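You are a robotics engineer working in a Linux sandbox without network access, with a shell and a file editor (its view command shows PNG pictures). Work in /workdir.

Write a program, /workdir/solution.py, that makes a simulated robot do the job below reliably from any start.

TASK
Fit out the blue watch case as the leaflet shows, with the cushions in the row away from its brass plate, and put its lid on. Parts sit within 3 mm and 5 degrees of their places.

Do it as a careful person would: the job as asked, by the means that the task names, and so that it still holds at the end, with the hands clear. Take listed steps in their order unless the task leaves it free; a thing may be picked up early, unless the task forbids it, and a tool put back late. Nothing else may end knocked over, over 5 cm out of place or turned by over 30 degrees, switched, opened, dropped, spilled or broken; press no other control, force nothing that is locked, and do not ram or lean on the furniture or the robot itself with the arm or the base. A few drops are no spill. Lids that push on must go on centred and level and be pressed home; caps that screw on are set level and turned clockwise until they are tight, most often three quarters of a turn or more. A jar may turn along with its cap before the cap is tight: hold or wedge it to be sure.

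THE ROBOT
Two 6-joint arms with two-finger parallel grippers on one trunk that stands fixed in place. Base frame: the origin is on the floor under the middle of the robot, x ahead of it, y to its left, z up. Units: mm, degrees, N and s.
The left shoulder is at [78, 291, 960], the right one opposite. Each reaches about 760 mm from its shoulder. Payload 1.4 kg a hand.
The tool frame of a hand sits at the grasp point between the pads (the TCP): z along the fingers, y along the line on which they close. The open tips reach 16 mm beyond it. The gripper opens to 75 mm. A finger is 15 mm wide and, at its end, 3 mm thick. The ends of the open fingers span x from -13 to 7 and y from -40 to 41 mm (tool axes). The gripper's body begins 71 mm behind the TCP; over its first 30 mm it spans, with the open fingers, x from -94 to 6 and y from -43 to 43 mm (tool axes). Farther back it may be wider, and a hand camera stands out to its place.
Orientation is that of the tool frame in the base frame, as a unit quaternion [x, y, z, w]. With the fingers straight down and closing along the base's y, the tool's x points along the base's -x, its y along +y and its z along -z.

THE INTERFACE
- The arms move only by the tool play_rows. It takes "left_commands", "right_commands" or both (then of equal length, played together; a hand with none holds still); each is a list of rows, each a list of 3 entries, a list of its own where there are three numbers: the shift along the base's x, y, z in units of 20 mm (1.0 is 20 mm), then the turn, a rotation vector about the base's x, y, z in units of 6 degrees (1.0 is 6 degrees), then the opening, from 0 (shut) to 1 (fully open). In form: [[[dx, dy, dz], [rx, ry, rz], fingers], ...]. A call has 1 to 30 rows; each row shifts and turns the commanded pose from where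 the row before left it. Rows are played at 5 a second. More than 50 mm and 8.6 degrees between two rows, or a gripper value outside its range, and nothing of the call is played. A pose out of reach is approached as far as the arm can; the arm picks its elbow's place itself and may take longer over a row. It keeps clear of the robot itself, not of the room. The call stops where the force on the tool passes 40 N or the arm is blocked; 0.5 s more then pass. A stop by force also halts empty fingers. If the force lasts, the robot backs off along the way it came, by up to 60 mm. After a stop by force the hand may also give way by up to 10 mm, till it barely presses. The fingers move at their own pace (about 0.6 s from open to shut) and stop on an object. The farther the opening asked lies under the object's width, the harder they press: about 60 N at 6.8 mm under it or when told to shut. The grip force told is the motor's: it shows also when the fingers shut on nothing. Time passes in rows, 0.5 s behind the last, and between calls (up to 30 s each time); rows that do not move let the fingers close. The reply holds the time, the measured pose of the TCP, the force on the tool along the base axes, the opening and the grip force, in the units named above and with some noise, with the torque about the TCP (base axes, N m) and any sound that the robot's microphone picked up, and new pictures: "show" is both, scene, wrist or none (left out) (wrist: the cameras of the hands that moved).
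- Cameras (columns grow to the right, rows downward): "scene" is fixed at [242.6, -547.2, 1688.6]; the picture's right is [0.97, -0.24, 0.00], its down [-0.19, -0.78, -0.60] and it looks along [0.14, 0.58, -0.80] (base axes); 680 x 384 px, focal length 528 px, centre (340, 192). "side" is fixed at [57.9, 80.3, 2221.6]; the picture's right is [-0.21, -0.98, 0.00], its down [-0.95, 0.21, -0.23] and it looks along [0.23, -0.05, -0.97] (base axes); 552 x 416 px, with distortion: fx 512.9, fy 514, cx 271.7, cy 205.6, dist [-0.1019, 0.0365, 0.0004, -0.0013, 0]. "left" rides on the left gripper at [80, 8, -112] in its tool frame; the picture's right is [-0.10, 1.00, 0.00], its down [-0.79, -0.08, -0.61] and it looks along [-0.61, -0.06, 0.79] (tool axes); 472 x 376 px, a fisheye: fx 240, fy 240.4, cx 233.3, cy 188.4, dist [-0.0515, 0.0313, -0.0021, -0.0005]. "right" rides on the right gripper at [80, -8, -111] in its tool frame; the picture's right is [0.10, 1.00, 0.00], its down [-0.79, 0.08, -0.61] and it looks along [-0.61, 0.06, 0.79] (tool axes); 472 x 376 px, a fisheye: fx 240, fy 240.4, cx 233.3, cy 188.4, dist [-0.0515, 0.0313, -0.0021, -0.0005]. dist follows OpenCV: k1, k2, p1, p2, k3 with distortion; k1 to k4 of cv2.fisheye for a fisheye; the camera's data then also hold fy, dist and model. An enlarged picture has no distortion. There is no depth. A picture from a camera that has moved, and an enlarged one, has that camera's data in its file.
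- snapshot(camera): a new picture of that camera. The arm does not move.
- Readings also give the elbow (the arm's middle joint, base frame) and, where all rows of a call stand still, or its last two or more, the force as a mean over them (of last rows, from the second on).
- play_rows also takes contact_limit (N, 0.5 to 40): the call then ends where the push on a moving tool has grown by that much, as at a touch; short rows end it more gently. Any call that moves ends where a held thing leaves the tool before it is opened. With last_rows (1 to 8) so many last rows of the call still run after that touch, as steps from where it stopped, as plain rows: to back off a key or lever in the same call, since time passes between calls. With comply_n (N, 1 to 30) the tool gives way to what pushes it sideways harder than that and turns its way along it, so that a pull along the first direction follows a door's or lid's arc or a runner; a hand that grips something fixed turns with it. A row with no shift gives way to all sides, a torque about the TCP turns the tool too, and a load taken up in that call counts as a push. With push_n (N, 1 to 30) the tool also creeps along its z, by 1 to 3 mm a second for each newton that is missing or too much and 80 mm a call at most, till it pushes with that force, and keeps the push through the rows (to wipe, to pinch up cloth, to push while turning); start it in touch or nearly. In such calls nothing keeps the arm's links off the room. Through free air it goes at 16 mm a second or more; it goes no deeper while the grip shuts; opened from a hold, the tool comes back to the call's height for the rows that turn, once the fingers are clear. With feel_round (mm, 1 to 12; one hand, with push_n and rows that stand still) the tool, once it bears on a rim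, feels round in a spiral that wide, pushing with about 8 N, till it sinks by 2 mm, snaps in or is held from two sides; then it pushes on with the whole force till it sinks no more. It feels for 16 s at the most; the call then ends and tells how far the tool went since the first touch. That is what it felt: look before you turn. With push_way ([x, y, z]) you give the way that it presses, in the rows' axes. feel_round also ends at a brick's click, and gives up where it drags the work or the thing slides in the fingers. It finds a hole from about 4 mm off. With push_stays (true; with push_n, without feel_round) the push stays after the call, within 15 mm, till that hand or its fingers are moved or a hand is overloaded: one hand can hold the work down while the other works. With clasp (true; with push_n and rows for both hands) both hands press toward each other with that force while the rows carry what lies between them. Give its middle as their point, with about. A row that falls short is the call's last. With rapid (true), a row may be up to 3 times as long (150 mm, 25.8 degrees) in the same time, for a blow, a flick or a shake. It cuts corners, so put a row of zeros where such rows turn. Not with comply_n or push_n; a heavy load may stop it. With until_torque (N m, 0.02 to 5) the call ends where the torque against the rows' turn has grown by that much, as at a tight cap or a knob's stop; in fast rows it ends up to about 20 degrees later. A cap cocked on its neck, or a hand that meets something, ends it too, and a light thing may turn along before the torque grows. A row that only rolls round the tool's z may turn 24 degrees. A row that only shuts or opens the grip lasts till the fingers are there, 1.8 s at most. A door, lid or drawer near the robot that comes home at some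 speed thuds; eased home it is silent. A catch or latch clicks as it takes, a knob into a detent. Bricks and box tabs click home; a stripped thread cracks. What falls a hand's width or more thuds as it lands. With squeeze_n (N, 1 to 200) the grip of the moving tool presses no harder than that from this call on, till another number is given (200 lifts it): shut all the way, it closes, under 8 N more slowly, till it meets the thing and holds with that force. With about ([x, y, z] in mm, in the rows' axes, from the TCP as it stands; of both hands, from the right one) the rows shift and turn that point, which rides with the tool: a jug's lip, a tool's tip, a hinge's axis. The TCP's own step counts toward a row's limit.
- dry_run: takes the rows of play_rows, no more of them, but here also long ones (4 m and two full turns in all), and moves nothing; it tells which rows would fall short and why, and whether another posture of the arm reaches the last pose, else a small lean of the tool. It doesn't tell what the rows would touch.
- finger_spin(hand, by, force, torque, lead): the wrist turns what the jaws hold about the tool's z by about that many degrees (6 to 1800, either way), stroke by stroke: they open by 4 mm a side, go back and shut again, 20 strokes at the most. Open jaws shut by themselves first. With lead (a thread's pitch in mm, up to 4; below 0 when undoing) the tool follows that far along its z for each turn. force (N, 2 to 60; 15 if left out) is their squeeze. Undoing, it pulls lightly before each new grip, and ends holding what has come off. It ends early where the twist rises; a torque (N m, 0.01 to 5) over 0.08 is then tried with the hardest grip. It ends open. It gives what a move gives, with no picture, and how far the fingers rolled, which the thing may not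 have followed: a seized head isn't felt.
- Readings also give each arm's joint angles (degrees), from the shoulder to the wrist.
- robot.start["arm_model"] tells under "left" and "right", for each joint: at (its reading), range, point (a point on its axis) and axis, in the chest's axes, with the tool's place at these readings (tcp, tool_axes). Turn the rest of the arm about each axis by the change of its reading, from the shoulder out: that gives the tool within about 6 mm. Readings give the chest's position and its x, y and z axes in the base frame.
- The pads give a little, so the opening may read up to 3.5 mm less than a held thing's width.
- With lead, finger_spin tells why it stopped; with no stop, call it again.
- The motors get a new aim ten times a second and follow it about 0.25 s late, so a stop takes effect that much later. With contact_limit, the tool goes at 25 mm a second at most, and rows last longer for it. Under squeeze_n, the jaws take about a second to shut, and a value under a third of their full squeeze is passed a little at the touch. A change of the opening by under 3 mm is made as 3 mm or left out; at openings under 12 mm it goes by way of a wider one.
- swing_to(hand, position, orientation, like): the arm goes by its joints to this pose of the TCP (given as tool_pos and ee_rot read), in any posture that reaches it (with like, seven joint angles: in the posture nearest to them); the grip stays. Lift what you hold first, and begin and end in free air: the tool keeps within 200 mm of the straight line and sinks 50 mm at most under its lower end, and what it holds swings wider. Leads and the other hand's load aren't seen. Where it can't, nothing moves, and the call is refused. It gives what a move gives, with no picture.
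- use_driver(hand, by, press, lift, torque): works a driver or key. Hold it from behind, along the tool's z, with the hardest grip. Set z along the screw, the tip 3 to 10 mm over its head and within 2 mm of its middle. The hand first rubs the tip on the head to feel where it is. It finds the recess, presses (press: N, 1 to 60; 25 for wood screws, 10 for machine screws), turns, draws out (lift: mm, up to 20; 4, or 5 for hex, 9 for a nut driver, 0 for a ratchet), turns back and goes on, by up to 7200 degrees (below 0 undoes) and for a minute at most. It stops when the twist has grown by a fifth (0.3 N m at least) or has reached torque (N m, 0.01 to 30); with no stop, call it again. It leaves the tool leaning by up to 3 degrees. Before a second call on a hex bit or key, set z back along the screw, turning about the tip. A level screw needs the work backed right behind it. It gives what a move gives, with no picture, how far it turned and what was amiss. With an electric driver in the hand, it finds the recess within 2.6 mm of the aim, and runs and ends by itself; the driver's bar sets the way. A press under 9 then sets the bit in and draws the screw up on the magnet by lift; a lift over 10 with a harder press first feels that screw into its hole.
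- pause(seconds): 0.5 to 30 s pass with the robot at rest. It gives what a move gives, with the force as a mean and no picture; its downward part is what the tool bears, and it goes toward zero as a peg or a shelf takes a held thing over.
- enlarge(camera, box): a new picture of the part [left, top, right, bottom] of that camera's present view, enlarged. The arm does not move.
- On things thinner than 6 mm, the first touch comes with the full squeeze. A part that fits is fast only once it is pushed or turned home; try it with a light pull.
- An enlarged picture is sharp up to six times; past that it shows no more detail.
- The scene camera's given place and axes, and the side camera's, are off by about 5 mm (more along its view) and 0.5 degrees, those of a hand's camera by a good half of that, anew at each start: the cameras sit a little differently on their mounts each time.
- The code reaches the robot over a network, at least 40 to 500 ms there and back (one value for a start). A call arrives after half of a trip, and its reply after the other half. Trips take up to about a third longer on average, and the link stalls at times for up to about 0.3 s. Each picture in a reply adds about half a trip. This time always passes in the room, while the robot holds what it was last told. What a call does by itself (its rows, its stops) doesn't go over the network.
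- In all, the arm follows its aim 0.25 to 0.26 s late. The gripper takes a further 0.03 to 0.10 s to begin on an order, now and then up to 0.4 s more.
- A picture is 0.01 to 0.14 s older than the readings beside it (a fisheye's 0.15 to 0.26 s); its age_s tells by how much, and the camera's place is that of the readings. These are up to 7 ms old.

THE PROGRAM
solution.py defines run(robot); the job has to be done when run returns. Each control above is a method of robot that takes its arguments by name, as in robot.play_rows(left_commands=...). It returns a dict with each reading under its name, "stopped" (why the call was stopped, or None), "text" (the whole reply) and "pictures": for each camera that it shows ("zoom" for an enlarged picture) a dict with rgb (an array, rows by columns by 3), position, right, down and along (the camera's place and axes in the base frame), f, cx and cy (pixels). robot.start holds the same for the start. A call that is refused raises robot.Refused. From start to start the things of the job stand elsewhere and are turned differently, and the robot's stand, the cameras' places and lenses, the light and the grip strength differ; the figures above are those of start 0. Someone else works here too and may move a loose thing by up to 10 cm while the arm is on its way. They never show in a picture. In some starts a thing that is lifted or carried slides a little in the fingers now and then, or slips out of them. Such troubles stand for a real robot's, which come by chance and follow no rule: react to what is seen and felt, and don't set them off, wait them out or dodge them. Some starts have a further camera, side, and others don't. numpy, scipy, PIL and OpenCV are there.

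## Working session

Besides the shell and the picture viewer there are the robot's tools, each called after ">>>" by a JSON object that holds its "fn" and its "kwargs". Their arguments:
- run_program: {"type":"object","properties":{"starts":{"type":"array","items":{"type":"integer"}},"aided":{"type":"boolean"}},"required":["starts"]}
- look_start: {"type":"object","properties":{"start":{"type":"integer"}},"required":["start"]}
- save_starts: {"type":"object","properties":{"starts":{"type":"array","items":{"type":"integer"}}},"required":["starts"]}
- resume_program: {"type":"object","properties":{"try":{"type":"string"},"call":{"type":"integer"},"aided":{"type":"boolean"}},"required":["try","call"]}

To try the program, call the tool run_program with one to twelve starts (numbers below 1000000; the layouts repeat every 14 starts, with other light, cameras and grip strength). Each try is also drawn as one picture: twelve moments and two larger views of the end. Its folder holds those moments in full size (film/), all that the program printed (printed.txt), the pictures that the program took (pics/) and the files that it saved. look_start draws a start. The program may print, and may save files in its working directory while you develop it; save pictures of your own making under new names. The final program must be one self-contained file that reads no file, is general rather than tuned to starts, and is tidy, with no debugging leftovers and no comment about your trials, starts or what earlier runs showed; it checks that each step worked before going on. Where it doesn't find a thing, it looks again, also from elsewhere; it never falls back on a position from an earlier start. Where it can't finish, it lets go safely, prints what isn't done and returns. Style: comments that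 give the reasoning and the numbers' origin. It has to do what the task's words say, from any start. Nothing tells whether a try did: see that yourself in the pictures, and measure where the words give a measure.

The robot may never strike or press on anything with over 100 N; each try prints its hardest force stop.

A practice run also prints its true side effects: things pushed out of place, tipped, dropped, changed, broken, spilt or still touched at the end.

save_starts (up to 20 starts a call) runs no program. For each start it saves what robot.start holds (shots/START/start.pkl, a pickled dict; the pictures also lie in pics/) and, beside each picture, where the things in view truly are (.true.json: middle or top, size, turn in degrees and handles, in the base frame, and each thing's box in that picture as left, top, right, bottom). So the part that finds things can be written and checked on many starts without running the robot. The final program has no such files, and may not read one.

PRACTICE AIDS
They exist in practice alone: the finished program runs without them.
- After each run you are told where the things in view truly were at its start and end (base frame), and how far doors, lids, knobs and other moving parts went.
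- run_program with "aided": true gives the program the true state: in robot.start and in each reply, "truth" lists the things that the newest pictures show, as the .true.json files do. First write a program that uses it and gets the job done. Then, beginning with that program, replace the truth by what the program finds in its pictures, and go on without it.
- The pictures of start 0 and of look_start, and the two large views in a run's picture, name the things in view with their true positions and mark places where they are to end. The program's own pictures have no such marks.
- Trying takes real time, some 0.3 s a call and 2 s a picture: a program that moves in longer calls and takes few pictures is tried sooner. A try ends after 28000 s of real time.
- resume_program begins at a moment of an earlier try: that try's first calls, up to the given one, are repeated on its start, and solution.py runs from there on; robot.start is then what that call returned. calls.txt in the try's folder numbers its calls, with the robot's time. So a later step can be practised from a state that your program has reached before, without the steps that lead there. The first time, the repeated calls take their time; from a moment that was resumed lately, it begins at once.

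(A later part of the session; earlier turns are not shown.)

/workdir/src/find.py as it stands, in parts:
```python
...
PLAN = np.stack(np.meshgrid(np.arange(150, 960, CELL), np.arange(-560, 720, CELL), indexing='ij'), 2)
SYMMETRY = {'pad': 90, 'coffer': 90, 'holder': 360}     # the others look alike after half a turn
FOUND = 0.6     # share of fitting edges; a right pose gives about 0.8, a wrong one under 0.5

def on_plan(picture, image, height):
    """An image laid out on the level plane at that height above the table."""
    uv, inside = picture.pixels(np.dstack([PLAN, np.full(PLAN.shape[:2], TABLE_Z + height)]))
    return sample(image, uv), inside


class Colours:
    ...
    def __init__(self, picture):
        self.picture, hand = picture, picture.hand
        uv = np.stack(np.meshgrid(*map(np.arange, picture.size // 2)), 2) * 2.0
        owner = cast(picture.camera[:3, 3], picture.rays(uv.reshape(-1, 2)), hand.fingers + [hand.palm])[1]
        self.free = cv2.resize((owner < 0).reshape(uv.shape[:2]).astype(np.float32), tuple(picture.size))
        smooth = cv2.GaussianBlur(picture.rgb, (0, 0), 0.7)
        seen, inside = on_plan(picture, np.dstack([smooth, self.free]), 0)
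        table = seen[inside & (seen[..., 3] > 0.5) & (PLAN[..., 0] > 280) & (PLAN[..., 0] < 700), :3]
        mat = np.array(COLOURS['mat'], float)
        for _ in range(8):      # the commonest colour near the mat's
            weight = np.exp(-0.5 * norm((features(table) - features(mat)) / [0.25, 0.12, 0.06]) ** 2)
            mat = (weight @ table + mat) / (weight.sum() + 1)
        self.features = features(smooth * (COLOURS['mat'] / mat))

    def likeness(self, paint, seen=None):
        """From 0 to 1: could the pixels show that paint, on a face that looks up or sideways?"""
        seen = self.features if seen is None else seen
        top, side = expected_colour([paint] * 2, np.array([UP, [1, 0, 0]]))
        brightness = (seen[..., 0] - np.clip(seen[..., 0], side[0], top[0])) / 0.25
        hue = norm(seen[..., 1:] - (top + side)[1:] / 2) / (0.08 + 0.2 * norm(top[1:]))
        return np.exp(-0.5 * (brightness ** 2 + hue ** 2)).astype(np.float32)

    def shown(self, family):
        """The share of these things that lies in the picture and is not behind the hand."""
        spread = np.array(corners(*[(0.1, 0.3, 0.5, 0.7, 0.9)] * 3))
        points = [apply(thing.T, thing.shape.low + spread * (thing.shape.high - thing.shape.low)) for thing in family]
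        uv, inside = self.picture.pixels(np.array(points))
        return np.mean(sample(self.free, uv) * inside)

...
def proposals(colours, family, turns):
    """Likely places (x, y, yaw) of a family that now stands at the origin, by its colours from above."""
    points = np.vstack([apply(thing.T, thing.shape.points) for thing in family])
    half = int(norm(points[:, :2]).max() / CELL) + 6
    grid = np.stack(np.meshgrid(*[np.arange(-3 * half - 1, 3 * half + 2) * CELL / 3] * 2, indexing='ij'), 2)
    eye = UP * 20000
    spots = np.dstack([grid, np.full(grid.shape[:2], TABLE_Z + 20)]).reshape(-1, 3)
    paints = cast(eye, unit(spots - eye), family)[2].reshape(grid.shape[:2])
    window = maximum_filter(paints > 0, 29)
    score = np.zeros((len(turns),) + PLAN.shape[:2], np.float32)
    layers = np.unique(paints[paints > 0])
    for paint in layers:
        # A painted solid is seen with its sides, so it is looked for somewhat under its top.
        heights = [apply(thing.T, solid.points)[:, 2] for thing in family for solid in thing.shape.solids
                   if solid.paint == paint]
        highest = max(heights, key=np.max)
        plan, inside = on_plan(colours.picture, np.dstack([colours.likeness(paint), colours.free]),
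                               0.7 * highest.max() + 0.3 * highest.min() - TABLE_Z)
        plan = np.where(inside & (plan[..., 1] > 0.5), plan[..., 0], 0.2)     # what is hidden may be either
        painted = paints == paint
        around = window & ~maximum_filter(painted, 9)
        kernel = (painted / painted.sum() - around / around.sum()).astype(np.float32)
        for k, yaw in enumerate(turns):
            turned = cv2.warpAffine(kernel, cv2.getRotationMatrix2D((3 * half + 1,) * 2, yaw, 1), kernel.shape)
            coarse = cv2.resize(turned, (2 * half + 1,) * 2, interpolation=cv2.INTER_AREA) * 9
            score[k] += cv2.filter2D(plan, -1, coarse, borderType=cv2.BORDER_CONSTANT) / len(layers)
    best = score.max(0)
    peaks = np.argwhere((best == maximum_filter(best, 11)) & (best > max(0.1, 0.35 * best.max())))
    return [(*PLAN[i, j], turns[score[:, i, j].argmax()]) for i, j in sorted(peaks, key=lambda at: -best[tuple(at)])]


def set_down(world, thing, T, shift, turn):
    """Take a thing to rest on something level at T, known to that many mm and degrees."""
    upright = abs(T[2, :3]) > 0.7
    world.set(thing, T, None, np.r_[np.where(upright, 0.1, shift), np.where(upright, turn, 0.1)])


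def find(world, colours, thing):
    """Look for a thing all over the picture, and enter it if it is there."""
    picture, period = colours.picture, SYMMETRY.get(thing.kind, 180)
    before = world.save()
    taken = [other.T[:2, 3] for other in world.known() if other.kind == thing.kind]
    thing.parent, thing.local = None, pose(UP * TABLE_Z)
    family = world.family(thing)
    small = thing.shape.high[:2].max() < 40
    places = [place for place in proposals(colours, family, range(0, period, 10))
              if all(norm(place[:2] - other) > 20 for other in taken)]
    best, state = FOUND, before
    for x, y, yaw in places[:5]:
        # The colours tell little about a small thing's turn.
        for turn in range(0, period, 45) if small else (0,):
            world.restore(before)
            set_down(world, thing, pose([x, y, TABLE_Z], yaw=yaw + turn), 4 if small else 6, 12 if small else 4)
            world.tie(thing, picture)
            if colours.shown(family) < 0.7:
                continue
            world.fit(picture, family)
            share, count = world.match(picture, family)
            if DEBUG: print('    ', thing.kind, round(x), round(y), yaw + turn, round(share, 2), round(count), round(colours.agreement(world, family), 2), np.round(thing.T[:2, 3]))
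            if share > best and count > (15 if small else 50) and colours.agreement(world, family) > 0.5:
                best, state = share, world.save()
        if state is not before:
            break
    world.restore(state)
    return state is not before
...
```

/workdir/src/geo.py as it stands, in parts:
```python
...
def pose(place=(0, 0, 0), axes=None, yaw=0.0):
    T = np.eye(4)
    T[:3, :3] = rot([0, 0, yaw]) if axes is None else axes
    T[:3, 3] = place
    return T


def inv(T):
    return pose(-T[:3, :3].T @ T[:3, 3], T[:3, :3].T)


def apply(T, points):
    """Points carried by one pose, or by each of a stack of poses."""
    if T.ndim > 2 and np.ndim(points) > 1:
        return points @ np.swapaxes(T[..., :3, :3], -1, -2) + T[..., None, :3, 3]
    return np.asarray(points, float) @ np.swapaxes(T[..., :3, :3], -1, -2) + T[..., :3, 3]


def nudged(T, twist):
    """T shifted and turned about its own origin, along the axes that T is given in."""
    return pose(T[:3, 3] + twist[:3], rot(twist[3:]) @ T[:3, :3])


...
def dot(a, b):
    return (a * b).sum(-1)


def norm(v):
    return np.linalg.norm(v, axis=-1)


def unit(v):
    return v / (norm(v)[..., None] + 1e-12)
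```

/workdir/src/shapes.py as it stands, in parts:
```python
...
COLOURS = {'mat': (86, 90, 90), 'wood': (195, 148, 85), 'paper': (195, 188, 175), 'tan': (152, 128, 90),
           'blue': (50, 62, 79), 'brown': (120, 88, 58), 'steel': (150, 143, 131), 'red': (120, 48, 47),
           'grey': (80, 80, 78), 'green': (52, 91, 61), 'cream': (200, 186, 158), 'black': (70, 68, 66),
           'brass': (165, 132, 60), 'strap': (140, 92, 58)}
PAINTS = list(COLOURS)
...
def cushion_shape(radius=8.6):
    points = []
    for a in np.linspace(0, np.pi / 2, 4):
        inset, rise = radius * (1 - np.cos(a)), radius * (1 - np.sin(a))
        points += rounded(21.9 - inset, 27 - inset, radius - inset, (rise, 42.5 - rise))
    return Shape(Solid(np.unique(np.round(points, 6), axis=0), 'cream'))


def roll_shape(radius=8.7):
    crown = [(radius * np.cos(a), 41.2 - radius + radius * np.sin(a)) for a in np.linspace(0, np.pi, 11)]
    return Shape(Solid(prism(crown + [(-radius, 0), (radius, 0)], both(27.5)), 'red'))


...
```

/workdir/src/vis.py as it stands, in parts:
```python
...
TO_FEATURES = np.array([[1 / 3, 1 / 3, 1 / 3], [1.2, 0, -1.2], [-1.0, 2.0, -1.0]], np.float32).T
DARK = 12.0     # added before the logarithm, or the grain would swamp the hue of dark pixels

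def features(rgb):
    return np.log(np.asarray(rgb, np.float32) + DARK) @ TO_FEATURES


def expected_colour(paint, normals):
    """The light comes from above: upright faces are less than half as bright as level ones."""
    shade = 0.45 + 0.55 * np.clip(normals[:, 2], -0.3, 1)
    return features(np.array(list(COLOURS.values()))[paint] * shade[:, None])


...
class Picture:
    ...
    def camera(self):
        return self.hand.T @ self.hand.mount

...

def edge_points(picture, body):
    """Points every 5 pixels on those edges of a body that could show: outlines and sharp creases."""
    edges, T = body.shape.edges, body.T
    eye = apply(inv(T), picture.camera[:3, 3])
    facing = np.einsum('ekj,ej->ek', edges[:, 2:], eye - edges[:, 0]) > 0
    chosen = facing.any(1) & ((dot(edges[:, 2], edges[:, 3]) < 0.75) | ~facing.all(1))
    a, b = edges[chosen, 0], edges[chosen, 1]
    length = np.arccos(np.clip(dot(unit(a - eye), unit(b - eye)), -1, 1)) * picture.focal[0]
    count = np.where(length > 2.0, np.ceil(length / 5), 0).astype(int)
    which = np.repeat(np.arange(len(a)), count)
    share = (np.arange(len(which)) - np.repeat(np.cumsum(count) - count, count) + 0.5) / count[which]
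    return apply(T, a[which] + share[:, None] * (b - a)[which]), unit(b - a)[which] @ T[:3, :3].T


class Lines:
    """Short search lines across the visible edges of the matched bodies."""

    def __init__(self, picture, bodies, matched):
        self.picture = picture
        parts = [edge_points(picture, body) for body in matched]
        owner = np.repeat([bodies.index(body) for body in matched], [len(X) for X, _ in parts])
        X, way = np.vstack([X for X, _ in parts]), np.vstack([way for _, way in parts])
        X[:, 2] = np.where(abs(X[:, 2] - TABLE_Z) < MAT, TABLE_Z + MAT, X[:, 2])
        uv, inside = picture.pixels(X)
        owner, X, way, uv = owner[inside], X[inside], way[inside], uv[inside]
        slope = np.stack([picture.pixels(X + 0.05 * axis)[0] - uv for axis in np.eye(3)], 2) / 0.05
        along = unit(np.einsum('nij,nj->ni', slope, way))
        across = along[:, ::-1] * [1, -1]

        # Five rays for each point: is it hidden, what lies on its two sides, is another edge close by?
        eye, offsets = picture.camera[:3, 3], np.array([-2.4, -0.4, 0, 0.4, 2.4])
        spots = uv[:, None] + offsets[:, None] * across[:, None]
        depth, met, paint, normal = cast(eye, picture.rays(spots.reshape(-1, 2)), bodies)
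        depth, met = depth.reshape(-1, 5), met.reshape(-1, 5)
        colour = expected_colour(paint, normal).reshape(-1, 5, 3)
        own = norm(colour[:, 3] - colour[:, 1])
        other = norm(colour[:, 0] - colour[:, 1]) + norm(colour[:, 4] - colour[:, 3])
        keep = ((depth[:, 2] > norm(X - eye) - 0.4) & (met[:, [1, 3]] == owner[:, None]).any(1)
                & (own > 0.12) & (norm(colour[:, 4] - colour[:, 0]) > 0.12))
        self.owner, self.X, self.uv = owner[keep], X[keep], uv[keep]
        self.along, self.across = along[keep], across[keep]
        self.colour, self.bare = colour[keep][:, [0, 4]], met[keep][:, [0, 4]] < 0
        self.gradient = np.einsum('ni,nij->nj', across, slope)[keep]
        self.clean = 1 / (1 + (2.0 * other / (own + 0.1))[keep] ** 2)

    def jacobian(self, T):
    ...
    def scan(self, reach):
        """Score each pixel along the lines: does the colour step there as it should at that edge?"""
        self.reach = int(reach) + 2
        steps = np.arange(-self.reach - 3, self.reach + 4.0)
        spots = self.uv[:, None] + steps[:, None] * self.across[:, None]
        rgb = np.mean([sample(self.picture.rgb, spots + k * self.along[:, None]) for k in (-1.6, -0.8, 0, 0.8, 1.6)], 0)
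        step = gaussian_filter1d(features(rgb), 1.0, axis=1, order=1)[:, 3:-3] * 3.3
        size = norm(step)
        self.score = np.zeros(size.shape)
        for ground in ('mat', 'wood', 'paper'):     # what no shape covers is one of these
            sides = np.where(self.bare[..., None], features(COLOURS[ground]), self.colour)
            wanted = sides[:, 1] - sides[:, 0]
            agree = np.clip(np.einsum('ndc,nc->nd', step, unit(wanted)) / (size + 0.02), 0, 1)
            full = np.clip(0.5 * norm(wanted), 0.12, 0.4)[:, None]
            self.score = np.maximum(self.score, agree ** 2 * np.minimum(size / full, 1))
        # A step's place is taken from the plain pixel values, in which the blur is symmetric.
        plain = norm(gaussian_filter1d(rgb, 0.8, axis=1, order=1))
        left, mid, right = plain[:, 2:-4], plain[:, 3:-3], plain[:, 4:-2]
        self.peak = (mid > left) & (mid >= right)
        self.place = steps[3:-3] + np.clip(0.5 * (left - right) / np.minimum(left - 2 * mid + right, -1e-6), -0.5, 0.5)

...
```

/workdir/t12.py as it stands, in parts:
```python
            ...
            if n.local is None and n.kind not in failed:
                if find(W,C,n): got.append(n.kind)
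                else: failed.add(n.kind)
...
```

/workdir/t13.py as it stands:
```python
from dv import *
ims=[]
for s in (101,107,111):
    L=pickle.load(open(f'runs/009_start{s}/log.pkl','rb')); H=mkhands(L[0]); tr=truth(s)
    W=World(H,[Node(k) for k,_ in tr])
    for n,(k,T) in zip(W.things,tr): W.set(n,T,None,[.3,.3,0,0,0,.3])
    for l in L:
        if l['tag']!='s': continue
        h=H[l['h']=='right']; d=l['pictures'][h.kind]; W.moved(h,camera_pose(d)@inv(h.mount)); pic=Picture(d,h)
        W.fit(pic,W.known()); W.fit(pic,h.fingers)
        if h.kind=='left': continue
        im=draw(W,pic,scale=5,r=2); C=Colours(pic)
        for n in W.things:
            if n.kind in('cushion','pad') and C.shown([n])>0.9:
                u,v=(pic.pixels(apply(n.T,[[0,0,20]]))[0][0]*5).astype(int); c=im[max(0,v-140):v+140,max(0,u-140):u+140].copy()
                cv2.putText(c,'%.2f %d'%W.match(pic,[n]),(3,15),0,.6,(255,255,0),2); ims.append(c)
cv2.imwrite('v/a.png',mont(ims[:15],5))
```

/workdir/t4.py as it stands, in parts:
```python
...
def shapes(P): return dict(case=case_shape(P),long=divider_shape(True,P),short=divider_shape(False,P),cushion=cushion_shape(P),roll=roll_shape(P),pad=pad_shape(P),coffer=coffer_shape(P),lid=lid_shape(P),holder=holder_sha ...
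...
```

View /workdir/v/a.png

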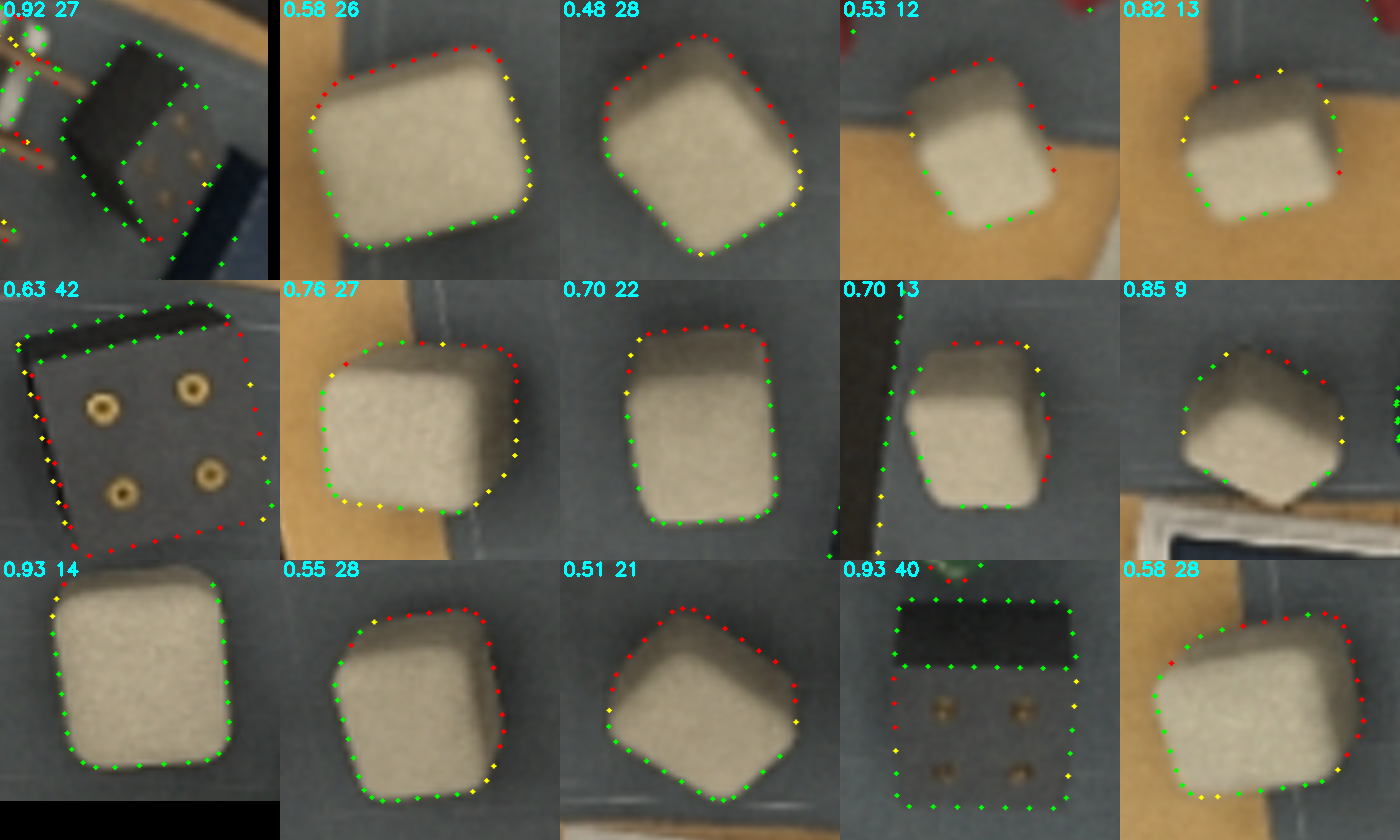

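```bash
cd /workdir && python3 - <<'E'
s=open('src/vis.py').read()
s=s.replace("""    shade = 0.45 + 0.55 * np.clip(normals[:, 2], -0.3, 1)
""","""    shade = np.where(normals[:, 2] > LIT, 1.0, 0.46)
""")
s=s.replace("DARK = 12.0 ","LIT = 0.68      # faces whose normal points up by more than this count as level\nDARK = 12.0 ")
a=s.index("def edge_points"); b=s.index("class Lines")
s=s[:a]+'''def edge_points(picture, body):
    """Points on those edges of a body that could show, with their directions and how crisp they are."""
    edges, T = body.shape.edges, body.T
    eye = apply(inv(T), picture.camera[:3, 3])
    facing = np.einsum('ekj,ej->ek', edges[:, 2:], eye - edges[:, 0]) > 0
    outline = facing[:, 0] != facing[:, 1]
    crease = dot(edges[:, 2], edges[:, 3]) < 0.75
    lit = edges[:, 2:] @ T[2, :3] > LIT         # on a rounded face the light fades about here
    chosen = outline | facing.all(1) & (crease | (lit[:, 0] != lit[:, 1]))
    a, b = edges[chosen, 0], edges[chosen, 1]
    length = np.arccos(np.clip(dot(unit(a - eye), unit(b - eye)), -1, 1)) * picture.focal[0]
    ends = np.cumsum(length)
    at = np.arange(1.0, ends[-1], np.clip(ends[-1] / 80, 2.5, 5))       # every few pixels
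    which = np.searchsorted(ends, at)
    X = b[which] + ((ends[which] - at) / length[which])[:, None] * (a - b)[which]
    return apply(T, X), unit(b - a)[which] @ T[:3, :3].T, np.where(outline | crease, 1, 0.3)[chosen][which]


'''+s[b:]
s=s.replace("""[len(X) for X, _ in parts])
        X, way = np.vstack([X for X, _ in parts]), np.vstack([way for _, way in parts])
""","""[len(part[0]) for part in parts])
        X, way, crisp = map(np.concatenate, zip(*parts))
""").replace("owner, X, way, uv = owner[inside], X[inside], way[inside], uv[inside]","owner, X, way, crisp, uv = (each[inside] for each in (owner, X, way, crisp, uv))")
s=s.replace("""        self.clean = 1 / (1 + (2.0 * other / (own + 0.1))[keep] ** 2)
""","""        self.clean = (crisp * np.minimum(own / 0.5, 1) / (1 + (2.0 * other / (own + 0.1)) ** 2))[keep]
""")
s=s.replace("""        plain = norm(gaussian_filter1d(rgb, 0.8, axis=1, order=1))
        left, mid, right = plain[:, 2:-4], plain[:, 3:-3], plain[:, 4:-2]
""","""        # Where only the hue should step, shadows would mislead, so the hue alone counts.
        wanted = self.colour[:, 1] - self.colour[:, 0]
        hue = dot(gaussian_filter1d(features(rgb)[..., 1:], 1.0, axis=1, order=1), wanted[:, None, 1:])
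        by_hue = (abs(wanted[:, :1]) < 0.2) & (norm(wanted[:, 1:])[:, None] > 0.25)
        plain = np.where(by_hue, abs(hue) * 100, norm(gaussian_filter1d(rgb, 0.8, axis=1, order=1)))
        left, mid, right = plain[:, 2:-4], plain[:, 3:-3], plain[:, 4:-2]
""")
s=s.replace("""            agree = np.clip(np.einsum('ndc,nc->nd', step, unit(wanted)) / (size + 0.02), 0, 1)
            full = np.clip(0.5 * norm(wanted), 0.12, 0.4)[:, None]
            self.score = np.maximum(self.score, agree ** 2 * np.minimum(size / full, 1))
""","""            along = np.maximum(dot(step, unit(wanted)[:, None]), 0)
            full = np.clip(0.45 * norm(wanted), 0.12, 0.4)[:, None]
            self.score = np.maximum(self.score, along / (size + 0.02) * np.minimum(along / full, 1))
""")
open('src/vis.py','w').write(s)
s=open('src/shapes.py').read()
s=s.replace("    for a in np.linspace(0, np.pi / 2, 4):\n        inset","    for a in np.linspace(0, np.pi / 2, 5):\n        inset").replace("np.linspace(0, np.pi, 11)","np.linspace(0, np.pi, 13)")
open('src/shapes.py','w').write(s)
E
python3 t13.py
```

```text
(no output)
```

View /workdir/v/a.png

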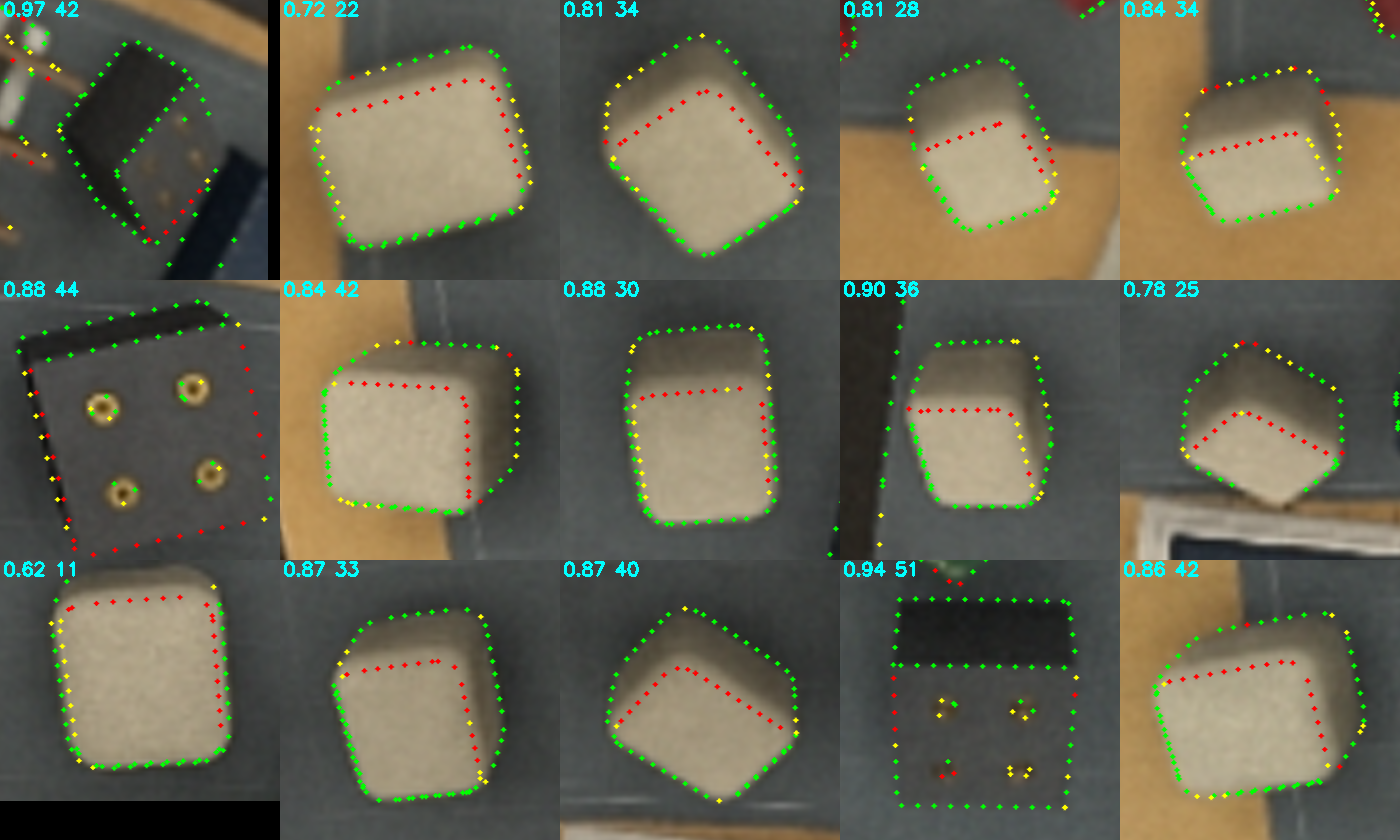

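```bash
cd /workdir && python3 - <<'E'
s=open('src/vis.py').read()
s=s.replace("LIT = 0.68 ","LIT = 0.3  ")
open('src/vis.py','w').write(s)
s=open('src/find.py').read()
s=s.replace("""        self.features = features(smooth * (COLOURS['mat'] / mat))
""","""        self.features = features(smooth * (COLOURS['mat'] / mat))
        ground = sum(np.exp(-0.5 * norm((self.features - features(COLOURS[paint])) / spread) ** 2)
                     for paint, spread in (('mat', [0.3, 0.06, 0.04]), ('wood', [0.3, 0.12, 0.08])))
        seen, inside = on_plan(picture, np.dstack([ground, self.free]), 0)
        self.ground = (inside & (seen > [0.4, 0.5]).all(2)).astype(np.float32)
""")
s=s.replace("""    layers = np.unique(paints[paints > 0])
""","""    layers = [paint for paint in np.unique(paints) if PAINTS[paint] not in ('mat', 'grey')]     # grey is too like the mat
""")
s=s.replace("""    best = score.max(0)
""","""    best = score.max(0) * (cv2.blur(colours.ground, (2 * half + 15,) * 2) > 0.15)      # on the table only
""")
s=s.replace("""    best, state = FOUND, before
    for x, y, yaw in places[:5]:
        # The colours tell little about a small thing's turn.
        for turn in range(0, period, 45) if small else (0,):""","""    best, state = FOUND, before
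    for x, y, yaw in places[:8]:
        # The colours tell little about a small thing's turn, or which way round the holder stands.
        for turn in range(0, period, 45 if small else 180):""")
s=s.replace("max(0.1, 0.35 * best.max())","max(0.06, 0.3 * best.max())").replace("FOUND = 0.6  ","FOUND = 0.65 ")
open('src/find.py','w').write(s)
E
python3 t12.py 101,103,105,107,109,111; python3 t12.py 111, 1 | grep  "pad\|left\|right" | head -80
```

```text
101 5.1 []
103 6.9 ['case off [-15.24   3.06] 1', 'lid off [-20.75   3.87] 1', 'holder off [-16.31   1.89] 1', 'long divider off [-16.28   2.76] 1', 'short divider off [15.89 -1.29] 1', 'short divider off [15.75 -1.37] 1', 'short divider off [-16.01   1.57] 1', 'roll off [-11.93   1.45] 1', 'cushion off [-13.35   1.06] 1', 'cushion off [-13.93   2.5 ] 0', 'cushion off [-13.   4.] 1', 'cushion off [-13.12   4.34] 2', 'pad MISSING']
105 7.8 ['coffer off [-13.62   0.05] -0', 'roll off [-12.61  -1.4 ] -2', 'roll off [-12.8    1.43] -1', 'cushion off [-12.23  -3.12] -5', 'cushion off [-13.22  -2.41] -0', 'cushion off [-15.32  -0.21] -3', 'cushion off [-12.59  -4.01] 1']
107 6.6 ['lid off [12.55 -5.47] -1', 'roll off [ -4.17 -14.69] -2', 'roll off [ -6.05 -10.97] -2']
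109 10.9 ['coffer MISSING', 'cushion off [-0.71 -5.98] -8', 'pad MISSING']
111 5.9 ['case off [17.42 -4.47] -0', 'lid off [16.61 -2.62] 0', 'holder off [16.04 -4.38] 0', 'long divider off [16.69 -4.32] 0', 'short divider off [15.77 -4.68] 0', 'short divider off [16.32 -4.06] 0', 'short divider off [15.85 -4.1 ] 0', 'coffer off [15.86 -5.06] -0', 'roll off [15.9  -2.57] 0', 'roll off [15.75 -4.  ] -1', 'roll off [14.29 -5.29] 0', 'cushion off [16.77 -6.16] -0', 'cushion off [14.05 -6.39] -0', 'cushion off [17.3 -5.7] -1', 'cushion off [16.12 -6.13] -1', 'pad off [15.63 -5.11] 1']
     pad 372 439 30 0.02 45 0.13 [373. 439.]
     pad 372 439 75 0.2 58 0.09 [364. 441.]
     pad 618 -245 10 0.34 24 0.3 [ 619. -244.]
     pad 618 -245 55 0.19 29 0.33 [ 615. -245.]
     pad 513 -251 0 0.18 38 0.33 [ 513. -251.]
     pad 513 -251 45 0.13 35 0.34 [ 513. -251.]
     pad 522 469 50 0.47 26 0.2 [525. 475.]
     pad 522 469 95 0.31 23 0.16 [520. 467.]
     pad 354 568 60 0.11 54 0.39 [353. 568.]
     pad 354 568 105 0.01 53 0.35 [351. 567.]
     pad 444 -137 30 0.25 42 0.08 [ 443. -140.]
     pad 444 -137 75 0.77 43 0.06 [ 432. -142.]
     pad 423 -149 30 0.74 43 0.06 [ 442. -141.]
     pad 423 -149 75 0.3 39 0.08 [ 430. -148.]
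   left ['lid', 'holder', 'coffer', 'roll', 'roll', 'cushion']
     pad 528 67 0 0.26 38 0.24 [529.  67.]
     pad 528 67 45 0.13 32 0.2 [528.  68.]
     pad 393 -305 30 0.14 48 0.19 [ 393. -305.]
     pad 393 -305 75 0.01 44 0.14 [ 395. -306.]
     pad 798 445 40 0.01 26 0.0 [799. 446.]
     pad 798 445 85 0.13 27 0.01 [799. 443.]
     pad 702 -164 10 0.29 31 0.25 [ 703. -164.]
     pad 702 -164 55 0.19 23 0.25 [ 704. -164.]
     pad 501 -299 0 0.21 47 0.1 [ 501. -303.]
     pad 501 -299 45 0.06 39 0.14 [ 502. -298.]
     pad 855 613 60 0.11 22 0.01 [855. 613.]
     pad 855 613 105 0.23 24 0.01 [855. 613.]
     pad 669 334 40 0.2 22 0.23 [667. 333.]
     pad 669 334 85 0.13 27 0.22 [669. 334.]
     pad 705 -236 10 0.32 25 0.2 [ 707. -236.]
     pad 705 -236 55 0.09 23 0.19 [ 702. -233.]
   right ['roll', 'cushion', 'cushion', 'cushion']
     pad 543 97 0 0.03 62 0.25 [543.  96.]
     pad 543 97 45 0.14 63 0.27 [545.  96.]
     pad 699 619 50 0.08 41 0.1 [699. 619.]
     pad 699 619 95 0.31 46 0.06 [714. 614.]
     pad 717 604 50 0.3 38 0.06 [724. 601.]
     pad 717 604 95 0.41 43 0.07 [727. 603.]
     pad 606 -257 0 0.37 21 0.29 [ 606. -256.]
     pad 606 -257 45 0.12 23 0.31 [ 606. -257.]
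     pad 519 97 0 0.23 46 0.44 [517.  99.]
     pad 519 97 45 0.21 54 0.43 [517.  95.]
     pad 570 442 60 0.04 35 0.06 [570. 442.]
     pad 570 442 105 0.2 35 0.07 [568. 441.]
     pad 699 358 10 0.3 37 0.19 [701. 358.]
     pad 699 358 55 0.09 49 0.18 [699. 355.]
     pad 894 604 30 0.23 30 0.01 [896. 605.]
     pad 894 604 75 0.09 33 0.0 [894. 603.]
   left ['case']
     pad 603 -302 10 0.07 54 0.18 [ 605. -302.]
     pad 603 -302 55 0.04 51 0.12 [ 601. -303.]
     pad 918 -92 80 0.23 35 0.01 [918. -94.]
     pad 918 -92 125 0.09 38 0.01 [919. -92.]
     pad 504 -302 0 0.02 48 0.14 [ 504. -302.]
     pad 504 -302 45 0.06 39 0.11 [ 504. -302.]
     pad 543 64 0 0.07 61 0.3 [543.  65.]
     pad 543 64 45 0.2 53 0.26 [546.  65.]
     pad 705 -92 10 0.05 40 0.26 [706. -92.]
     pad 705 -92 55 0.16 38 0.28 [706. -93.]
     pad 756 -113 80 0.29 26 0.02 [ 757. -114.]
     pad 756 -113 125 0.04 38 0.01 [ 757. -115.]
     pad 780 -113 0 0.25 33 0.01 [ 779. -110.]
     pad 780 -113 45 0.03 37 0.01 [ 780. -113.]
     pad 507 -137 0 0.81 38 0.8 [ 508. -136.]
     pad 507 -137 45 0.05 40 0.71 [ 504. -135.]
   right ['pad']
111 7.2 ['case off [24.5   7.16] 0', 'lid off [19.71  8.2 ] 1', 'holder off [23.28  5.05] 1', 'long divider off [23.8   5.73] 1', 'short divider off [22.99  4.93] 1', 'coffer off [26.33  3.96] 0', 'roll off [19.97  5.13] 1', 'roll off [24.64  4.53] -0', 'roll off [26.11  2.81] 1', 'cushion off [27.79  6.16] 1', 'cushion off [26.31  3.38] 1', 'cushion off [27.34  6.32] 1', 'cushion off [27.12  7.54] -1', 'pad off [26.02  5.11] 1']
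```

```bash
cd /workdir && sed -i 's/if find(W,C,n): got.append(n.kind)/if find(W,C,n):\n                    got.append(n.kind)\n                    if len(sys.argv)>3: print("  *",h.kind,n.kind,twist_to(h.read,h.T),np.sqrt(np.diag(h.effect@W.cover[h.slot,h.slot]@h.effect.T)))/' t12.py && python3 t12.py 111, 1 1 | grep "\*"
```

```text
  * left lid [ 3.57  0.48  1.6   0.23 -1.37 -0.14] [7.49 6.03 2.26 0.35 0.49 2.32]
  * left holder [ 3.8   3.99 -1.57  1.93 -1.21 -0.12] [7.28 5.99 1.27 0.17 0.31 2.31]
  * left coffer [ 5.12  3.98 -1.38  1.9  -1.18  1.01] [6.91 5.59 1.22 0.16 0.29 1.7 ]
  * left roll [ 4.61  3.74 -1.12  1.91 -1.11  1.08] [6.83 5.56 0.93 0.15 0.23 1.69]
  * left roll [ 5.53  5.45 -1.25  1.94 -1.15  1.6 ] [6.31 3.96 0.9  0.14 0.22 1.28]
  * left cushion [ 4.83  5.94 -1.06  2.03 -1.08  2.37] [6.3  3.94 0.89 0.14 0.22 1.27]
  * right roll [27.04  4.55  0.87 -0.99 -2.75  0.66] [3.2  2.81 0.9  0.1  0.15 0.83]
  * right cushion [27.09  4.58  1.19 -1.01 -2.72  0.64] [3.18 2.8  0.81 0.09 0.14 0.82]
  * right cushion [26.88  4.29  1.19 -1.01 -2.72  0.51] [3.18 2.79 0.8  0.09 0.14 0.82]
  * right cushion [27.01  4.55  1.19 -1.01 -2.74  0.66] [3.17 2.79 0.8  0.09 0.14 0.82]
  * left case [16.64 10.35  0.32  2.5  -0.43 -0.34] [4.15 3.08 0.49 0.09 0.15 0.52]
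  * right pad [21.14 10.    2.96 -0.18 -2.61 -1.72] [2.93 2.98 0.74 0.1  0.16 0.44]
```

```bash
cd /workdir && python3 - <<'E'
s=open('src/world.py').read()
s=s.replace('''Its unknowns are a twist along its own axes."""''','''Its unknowns are a twist along the parent's axes."""''')
s=s.replace("return np.kron(np.eye(2), self.T[:3, :3])[:, :self.unknowns]","return np.kron(np.eye(2), self.parent.T[:3, :3]) if self.parent else np.eye(6)")
s=s.replace("self.local = self.local @ pose(change[:3], rot(change[3:]))","self.local = nudged(self.local, change)")
s=s.replace("link[thing.slot, hand.slot] = thing.basis().T @ twist","link[thing.slot, hand.slot] = twist")
open('src/world.py','w').write(s)
s=open('src/find.py').read()
a=s.index("def set_down"); b=s.index("def find(")
s=s[:a]+'''def level(shift, turn):
    """Spreads for a thing that rests on something level."""
    return np.array([shift, shift, 0.1, 0.1, 0.1, turn])


'''+s[b:]
s=s.replace("set_down(world, thing, pose([x, y, TABLE_Z], yaw=yaw + turn), 4 if small else 6, 12 if small else 4)","world.set(thing, pose([x, y, TABLE_Z], yaw=yaw + turn), None, level(5, 12) if small else level(7, 4))")
open('src/find.py','w').write(s)
E
python3 t12.py 101,103,105,107,109,111;  python3 t12.py 111, 1 1 | grep "\*"; python3 t12.py 109, 1 | grep  "coffer\|left\|right" | head -60
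```

```text
101 5.2 []
103 7.3 ['lid off [-12.27  -1.3 ] 1', 'cushion off [-10.18  -2.46] 5', 'pad MISSING']
105 6.6 ['roll off [-8.17 -8.82] -1', 'cushion off [ -6.93 -10.65] -6', 'cushion off [ -8.12 -10.37] -1', 'cushion off [-11.06  -7.42] -4', 'cushion off [ -7.57 -13.  ] 7']
107 5.6 ['roll off [ -3.38 -12.53] -1']
109 10.8 ['coffer MISSING', 'pad MISSING']
111 7.1 ['pad MISSING']
  * left lid [ 5.3   0.77  0.02  0.4  -1.74 -0.12] [7.49 6.03 2.24 0.35 0.48 2.32]
  * left holder [ 4.88  4.27 -2.29  1.97 -1.44 -0.07] [7.3  6.   1.27 0.17 0.31 2.31]
  * left coffer [ 4.6   4.19 -1.96  1.93 -1.37 -0.06] [7.29 6.   1.23 0.16 0.3  2.31]
  * left roll [ 3.94  4.31 -1.37  1.97 -1.22 -0.07] [7.24 6.   0.94 0.15 0.23 2.31]
  * left roll [ 3.93  4.33 -1.35  1.98 -1.22 -0.06] [7.24 6.   0.91 0.15 0.22 2.31]
  * left cushion [ 3.65  4.46 -1.15  2.04 -1.15 -0.  ] [7.24 5.99 0.9  0.15 0.22 2.25]
  * right roll [10.35  0.47  1.27 -1.09 -2.64 -0.53] [6.15 4.31 0.91 0.1  0.15 1.02]
  * right cushion [10.17  0.37  1.55 -1.11 -2.61 -0.56] [6.15 4.31 0.81 0.09 0.15 1.02]
  * right cushion [10.17  0.35  1.59 -1.11 -2.61 -0.57] [6.14 4.31 0.81 0.09 0.15 1.02]
  * right cushion [10.24  0.33  1.67 -1.12 -2.64 -0.55] [6.13 4.31 0.8  0.09 0.14 1.01]
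  * left case [ 3.18  4.89  0.08  2.4  -0.34 -0.95] [5.34 4.67 0.48 0.09 0.15 0.6 ]
  * right pad [ 1.2   4.75  3.39 -0.22 -2.52 -1.92] [4.91 4.57 0.76 0.1  0.17 0.47]
   left []
     coffer 354 -236 30 0.02 60 0.04 [ 354. -236.]
     coffer 354 -236 75 0.0 62 0.04 [ 354. -236.]
     coffer 627 -194 50 0.07 71 0.02 [ 627. -194.]
     coffer 627 -194 95 0.06 63 0.02 [ 627. -194.]
     coffer 321 -203 30 0.0 44 0.04 [ 321. -203.]
     coffer 321 -203 75 0.0 73 0.02 [ 321. -203.]
     coffer 375 -290 40 0.0 79 0.03 [ 375. -290.]
     coffer 375 -290 85 0.01 75 0.02 [ 375. -290.]
     coffer 498 -320 10 0.07 54 0.03 [ 498. -320.]
     coffer 498 -320 55 0.17 59 0.02 [ 496. -321.]
     coffer 297 -101 40 0.53 73 0.11 [ 301. -100.]
     coffer 297 -101 85 0.29 75 0.11 [296. -99.]
   right ['holder', 'roll', 'roll', 'roll', 'cushion', 'cushion']
     coffer 858 475 30 0.17 48 0.08 [858. 473.]
     coffer 858 475 75 0.15 51 0.05 [857. 475.]
     coffer 819 433 60 0.18 48 0.06 [819. 432.]
     coffer 819 433 105 0.19 49 0.08 [819. 434.]
     coffer 600 52 0 0.12 57 0.04 [600.  52.]
     coffer 600 52 45 0.24 50 0.04 [601.  52.]
     coffer 630 -155 70 0.29 26 0.03 [ 633. -156.]
     coffer 630 -155 115 0.21 38 0.04 [ 631. -156.]
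     coffer 519 283 50 0.0 74 0.03 [519. 283.]
     coffer 519 283 95 0.05 78 0.03 [519. 283.]
     coffer 474 235 70 0.03 76 0.02 [474. 235.]
     coffer 474 235 115 0.06 72 0.03 [474. 235.]
     coffer 513 49 60 0.0 65 0.02 [513.  49.]
     coffer 513 49 105 0.0 59 0.03 [513.  49.]
     coffer 642 -254 50 0.03 36 0.03 [ 642. -254.]
     coffer 642 -254 95 0.07 41 0.03 [ 642. -254.]
   left ['case', 'lid', 'cushion']
     coffer 822 391 30 0.13 32 0.05 [822. 391.]
     coffer 822 391 75 0.14 32 0.05 [822. 391.]
     coffer 861 427 30 0.39 33 0.04 [860. 423.]
     coffer 861 427 75 0.36 32 0.02 [857. 426.]
     coffer 639 -191 50 0.0 54 0.02 [ 639. -191.]
     coffer 639 -191 95 0.09 48 0.04 [ 639. -191.]
     coffer 720 -104 50 0.04 50 0.04 [ 720. -104.]
     coffer 720 -104 95 0.08 58 0.04 [ 720. -104.]
     coffer 678 -308 60 0.0 63 0.05 [ 678. -308.]
     coffer 678 -308 105 0.01 61 0.03 [ 678. -308.]
     coffer 507 -317 10 0.1 71 0.03 [ 507. -317.]
     coffer 507 -317 55 0.03 63 0.02 [ 507. -317.]
     coffer 618 -536 60 0.01 62 0.02 [ 618. -536.]
     coffer 618 -536 105 0.01 60 0.03 [ 618. -536.]
   right ['cushion']
109 12.4 ['coffer MISSING', 'cushion off [-5.71 -3.57] 70', 'pad MISSING']
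```

```bash
cd /workdir && python3 - <<'E'
s=open('src/find.py').read()
a=s.index("    def likeness"); b=s.index("    def shown")
s=s[:a]+'''    def likeness(self, paint, seen=None):
        """From 0 to 1: could the pixels show that paint, in shade or light, in glare or blurred with the mat?"""
        seen = self.features if seen is None else seen
        top = np.array(COLOURS[PAINTS[paint]], float)
        misses = [norm((seen - look) / np.r_[0.25, [0.07 + 0.2 * norm(look[1:])] * 2])
                  for look in features([0.46 * top, 0.7 * top, top, top + 50, 0.6 * top + 35])]
        return np.exp(-0.5 * np.min(misses, 0) ** 2).astype(np.float32)

'''+s[b:]
a=s.index("    score = np.zeros((len(turns),)"); b=s.index("    peaks = ")
s=s[:a]+'''    contrast, filled = np.zeros((2, len(turns)) + PLAN.shape[:2], np.float32)

    def matched(plan, kernel, yaw):
        turned = cv2.warpAffine(kernel, cv2.getRotationMatrix2D((3 * half + 1,) * 2, yaw, 1), kernel.shape)
        coarse = cv2.resize(turned, (2 * half + 1,) * 2, interpolation=cv2.INTER_AREA) * 9
        return cv2.filter2D(plan, -1, coarse, borderType=cv2.BORDER_CONSTANT)

    for paint in np.unique(paints[paints > 0]):
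        # A painted solid is seen with its sides, so it is looked for somewhat under its top.
        highest = max((apply(thing.T, solid.points)[:, 2] for thing in family for solid in thing.shape.solids
                       if solid.paint == paint), key=np.max)
        plan, inside = on_plan(colours.picture, np.dstack([colours.likeness(paint), colours.free]),
                               0.7 * highest.max() + 0.3 * highest.min() - TABLE_Z)
        plan = np.where(inside & (plan[..., 1] > 0.5), plan[..., 0], 0.2)     # what is hidden may be either
        painted = paints == paint
        around = window & ~maximum_filter(painted, 9)
        for k, yaw in enumerate(turns):
            filled[k] += matched(plan, painted / np.count_nonzero(paints), yaw)
            if PAINTS[paint] != 'grey':     # which is too like the mat to stand out
                contrast[k] += matched(plan, painted / painted.sum() - around / around.sum(), yaw)
    score = contrast * filled ** 2
    best = score.max(0) * (cv2.blur(colours.ground, (2 * half + 15,) * 2) > 0.15)      # on the table only
'''+s[b:]
s=s.replace("max(0.06, 0.3 * best.max())","max(0.02, 0.15 * best.max())")
open('src/find.py','w').write(s)
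E
python3 t12.py 101,103,105,107,109,111;  python3 t12.py 109, 1 | grep  "coffer\|left\|right\|pad" | head -60
```

```text
101 7.7 ['lid MISSING', 'cushion off [-12.01  -2.52] 0']
103 6.8 ['lid off [-13.69  -0.67] 1']
105 8.7 ['cushion off [ -6.95 -10.61] 6']
107 8.1 ['roll off [ -4.   -12.28] -3', 'roll off [ -4.29 -11.91] -3']
109 9.8 ['coffer MISSING', 'cushion off [-1.28 -3.78] 6']
111 8.3 []
     pad 468 343 50 0.0 45 0.88 [468. 343.]
     pad 468 343 95 0.01 37 0.84 [468. 343.]
     pad 444 64 0 0.99 57 0.43 [435.  71.]
     pad 444 64 45 0.17 52 0.42 [447.  76.]
     pad 438 328 10 0.01 45 0.87 [438. 328.]
     pad 438 328 55 0.01 53 0.87 [438. 328.]
   left []
     coffer 297 -98 40 0.57 74 0.65 [ 301. -101.]
     coffer 297 -98 85 0.56 74 0.65 [ 301. -101.]
     pad 426 61 80 0.99 55 0.57 [427.  63.]
     pad 426 61 125 0.99 55 0.56 [427.  63.]
   right ['holder', 'roll', 'roll', 'roll', 'cushion', 'cushion', 'pad']
   left ['lid', 'cushion']
   right ['case', 'cushion']
109 11.6 ['coffer MISSING', 'cushion off [-2.43 -5.19] -13']
```

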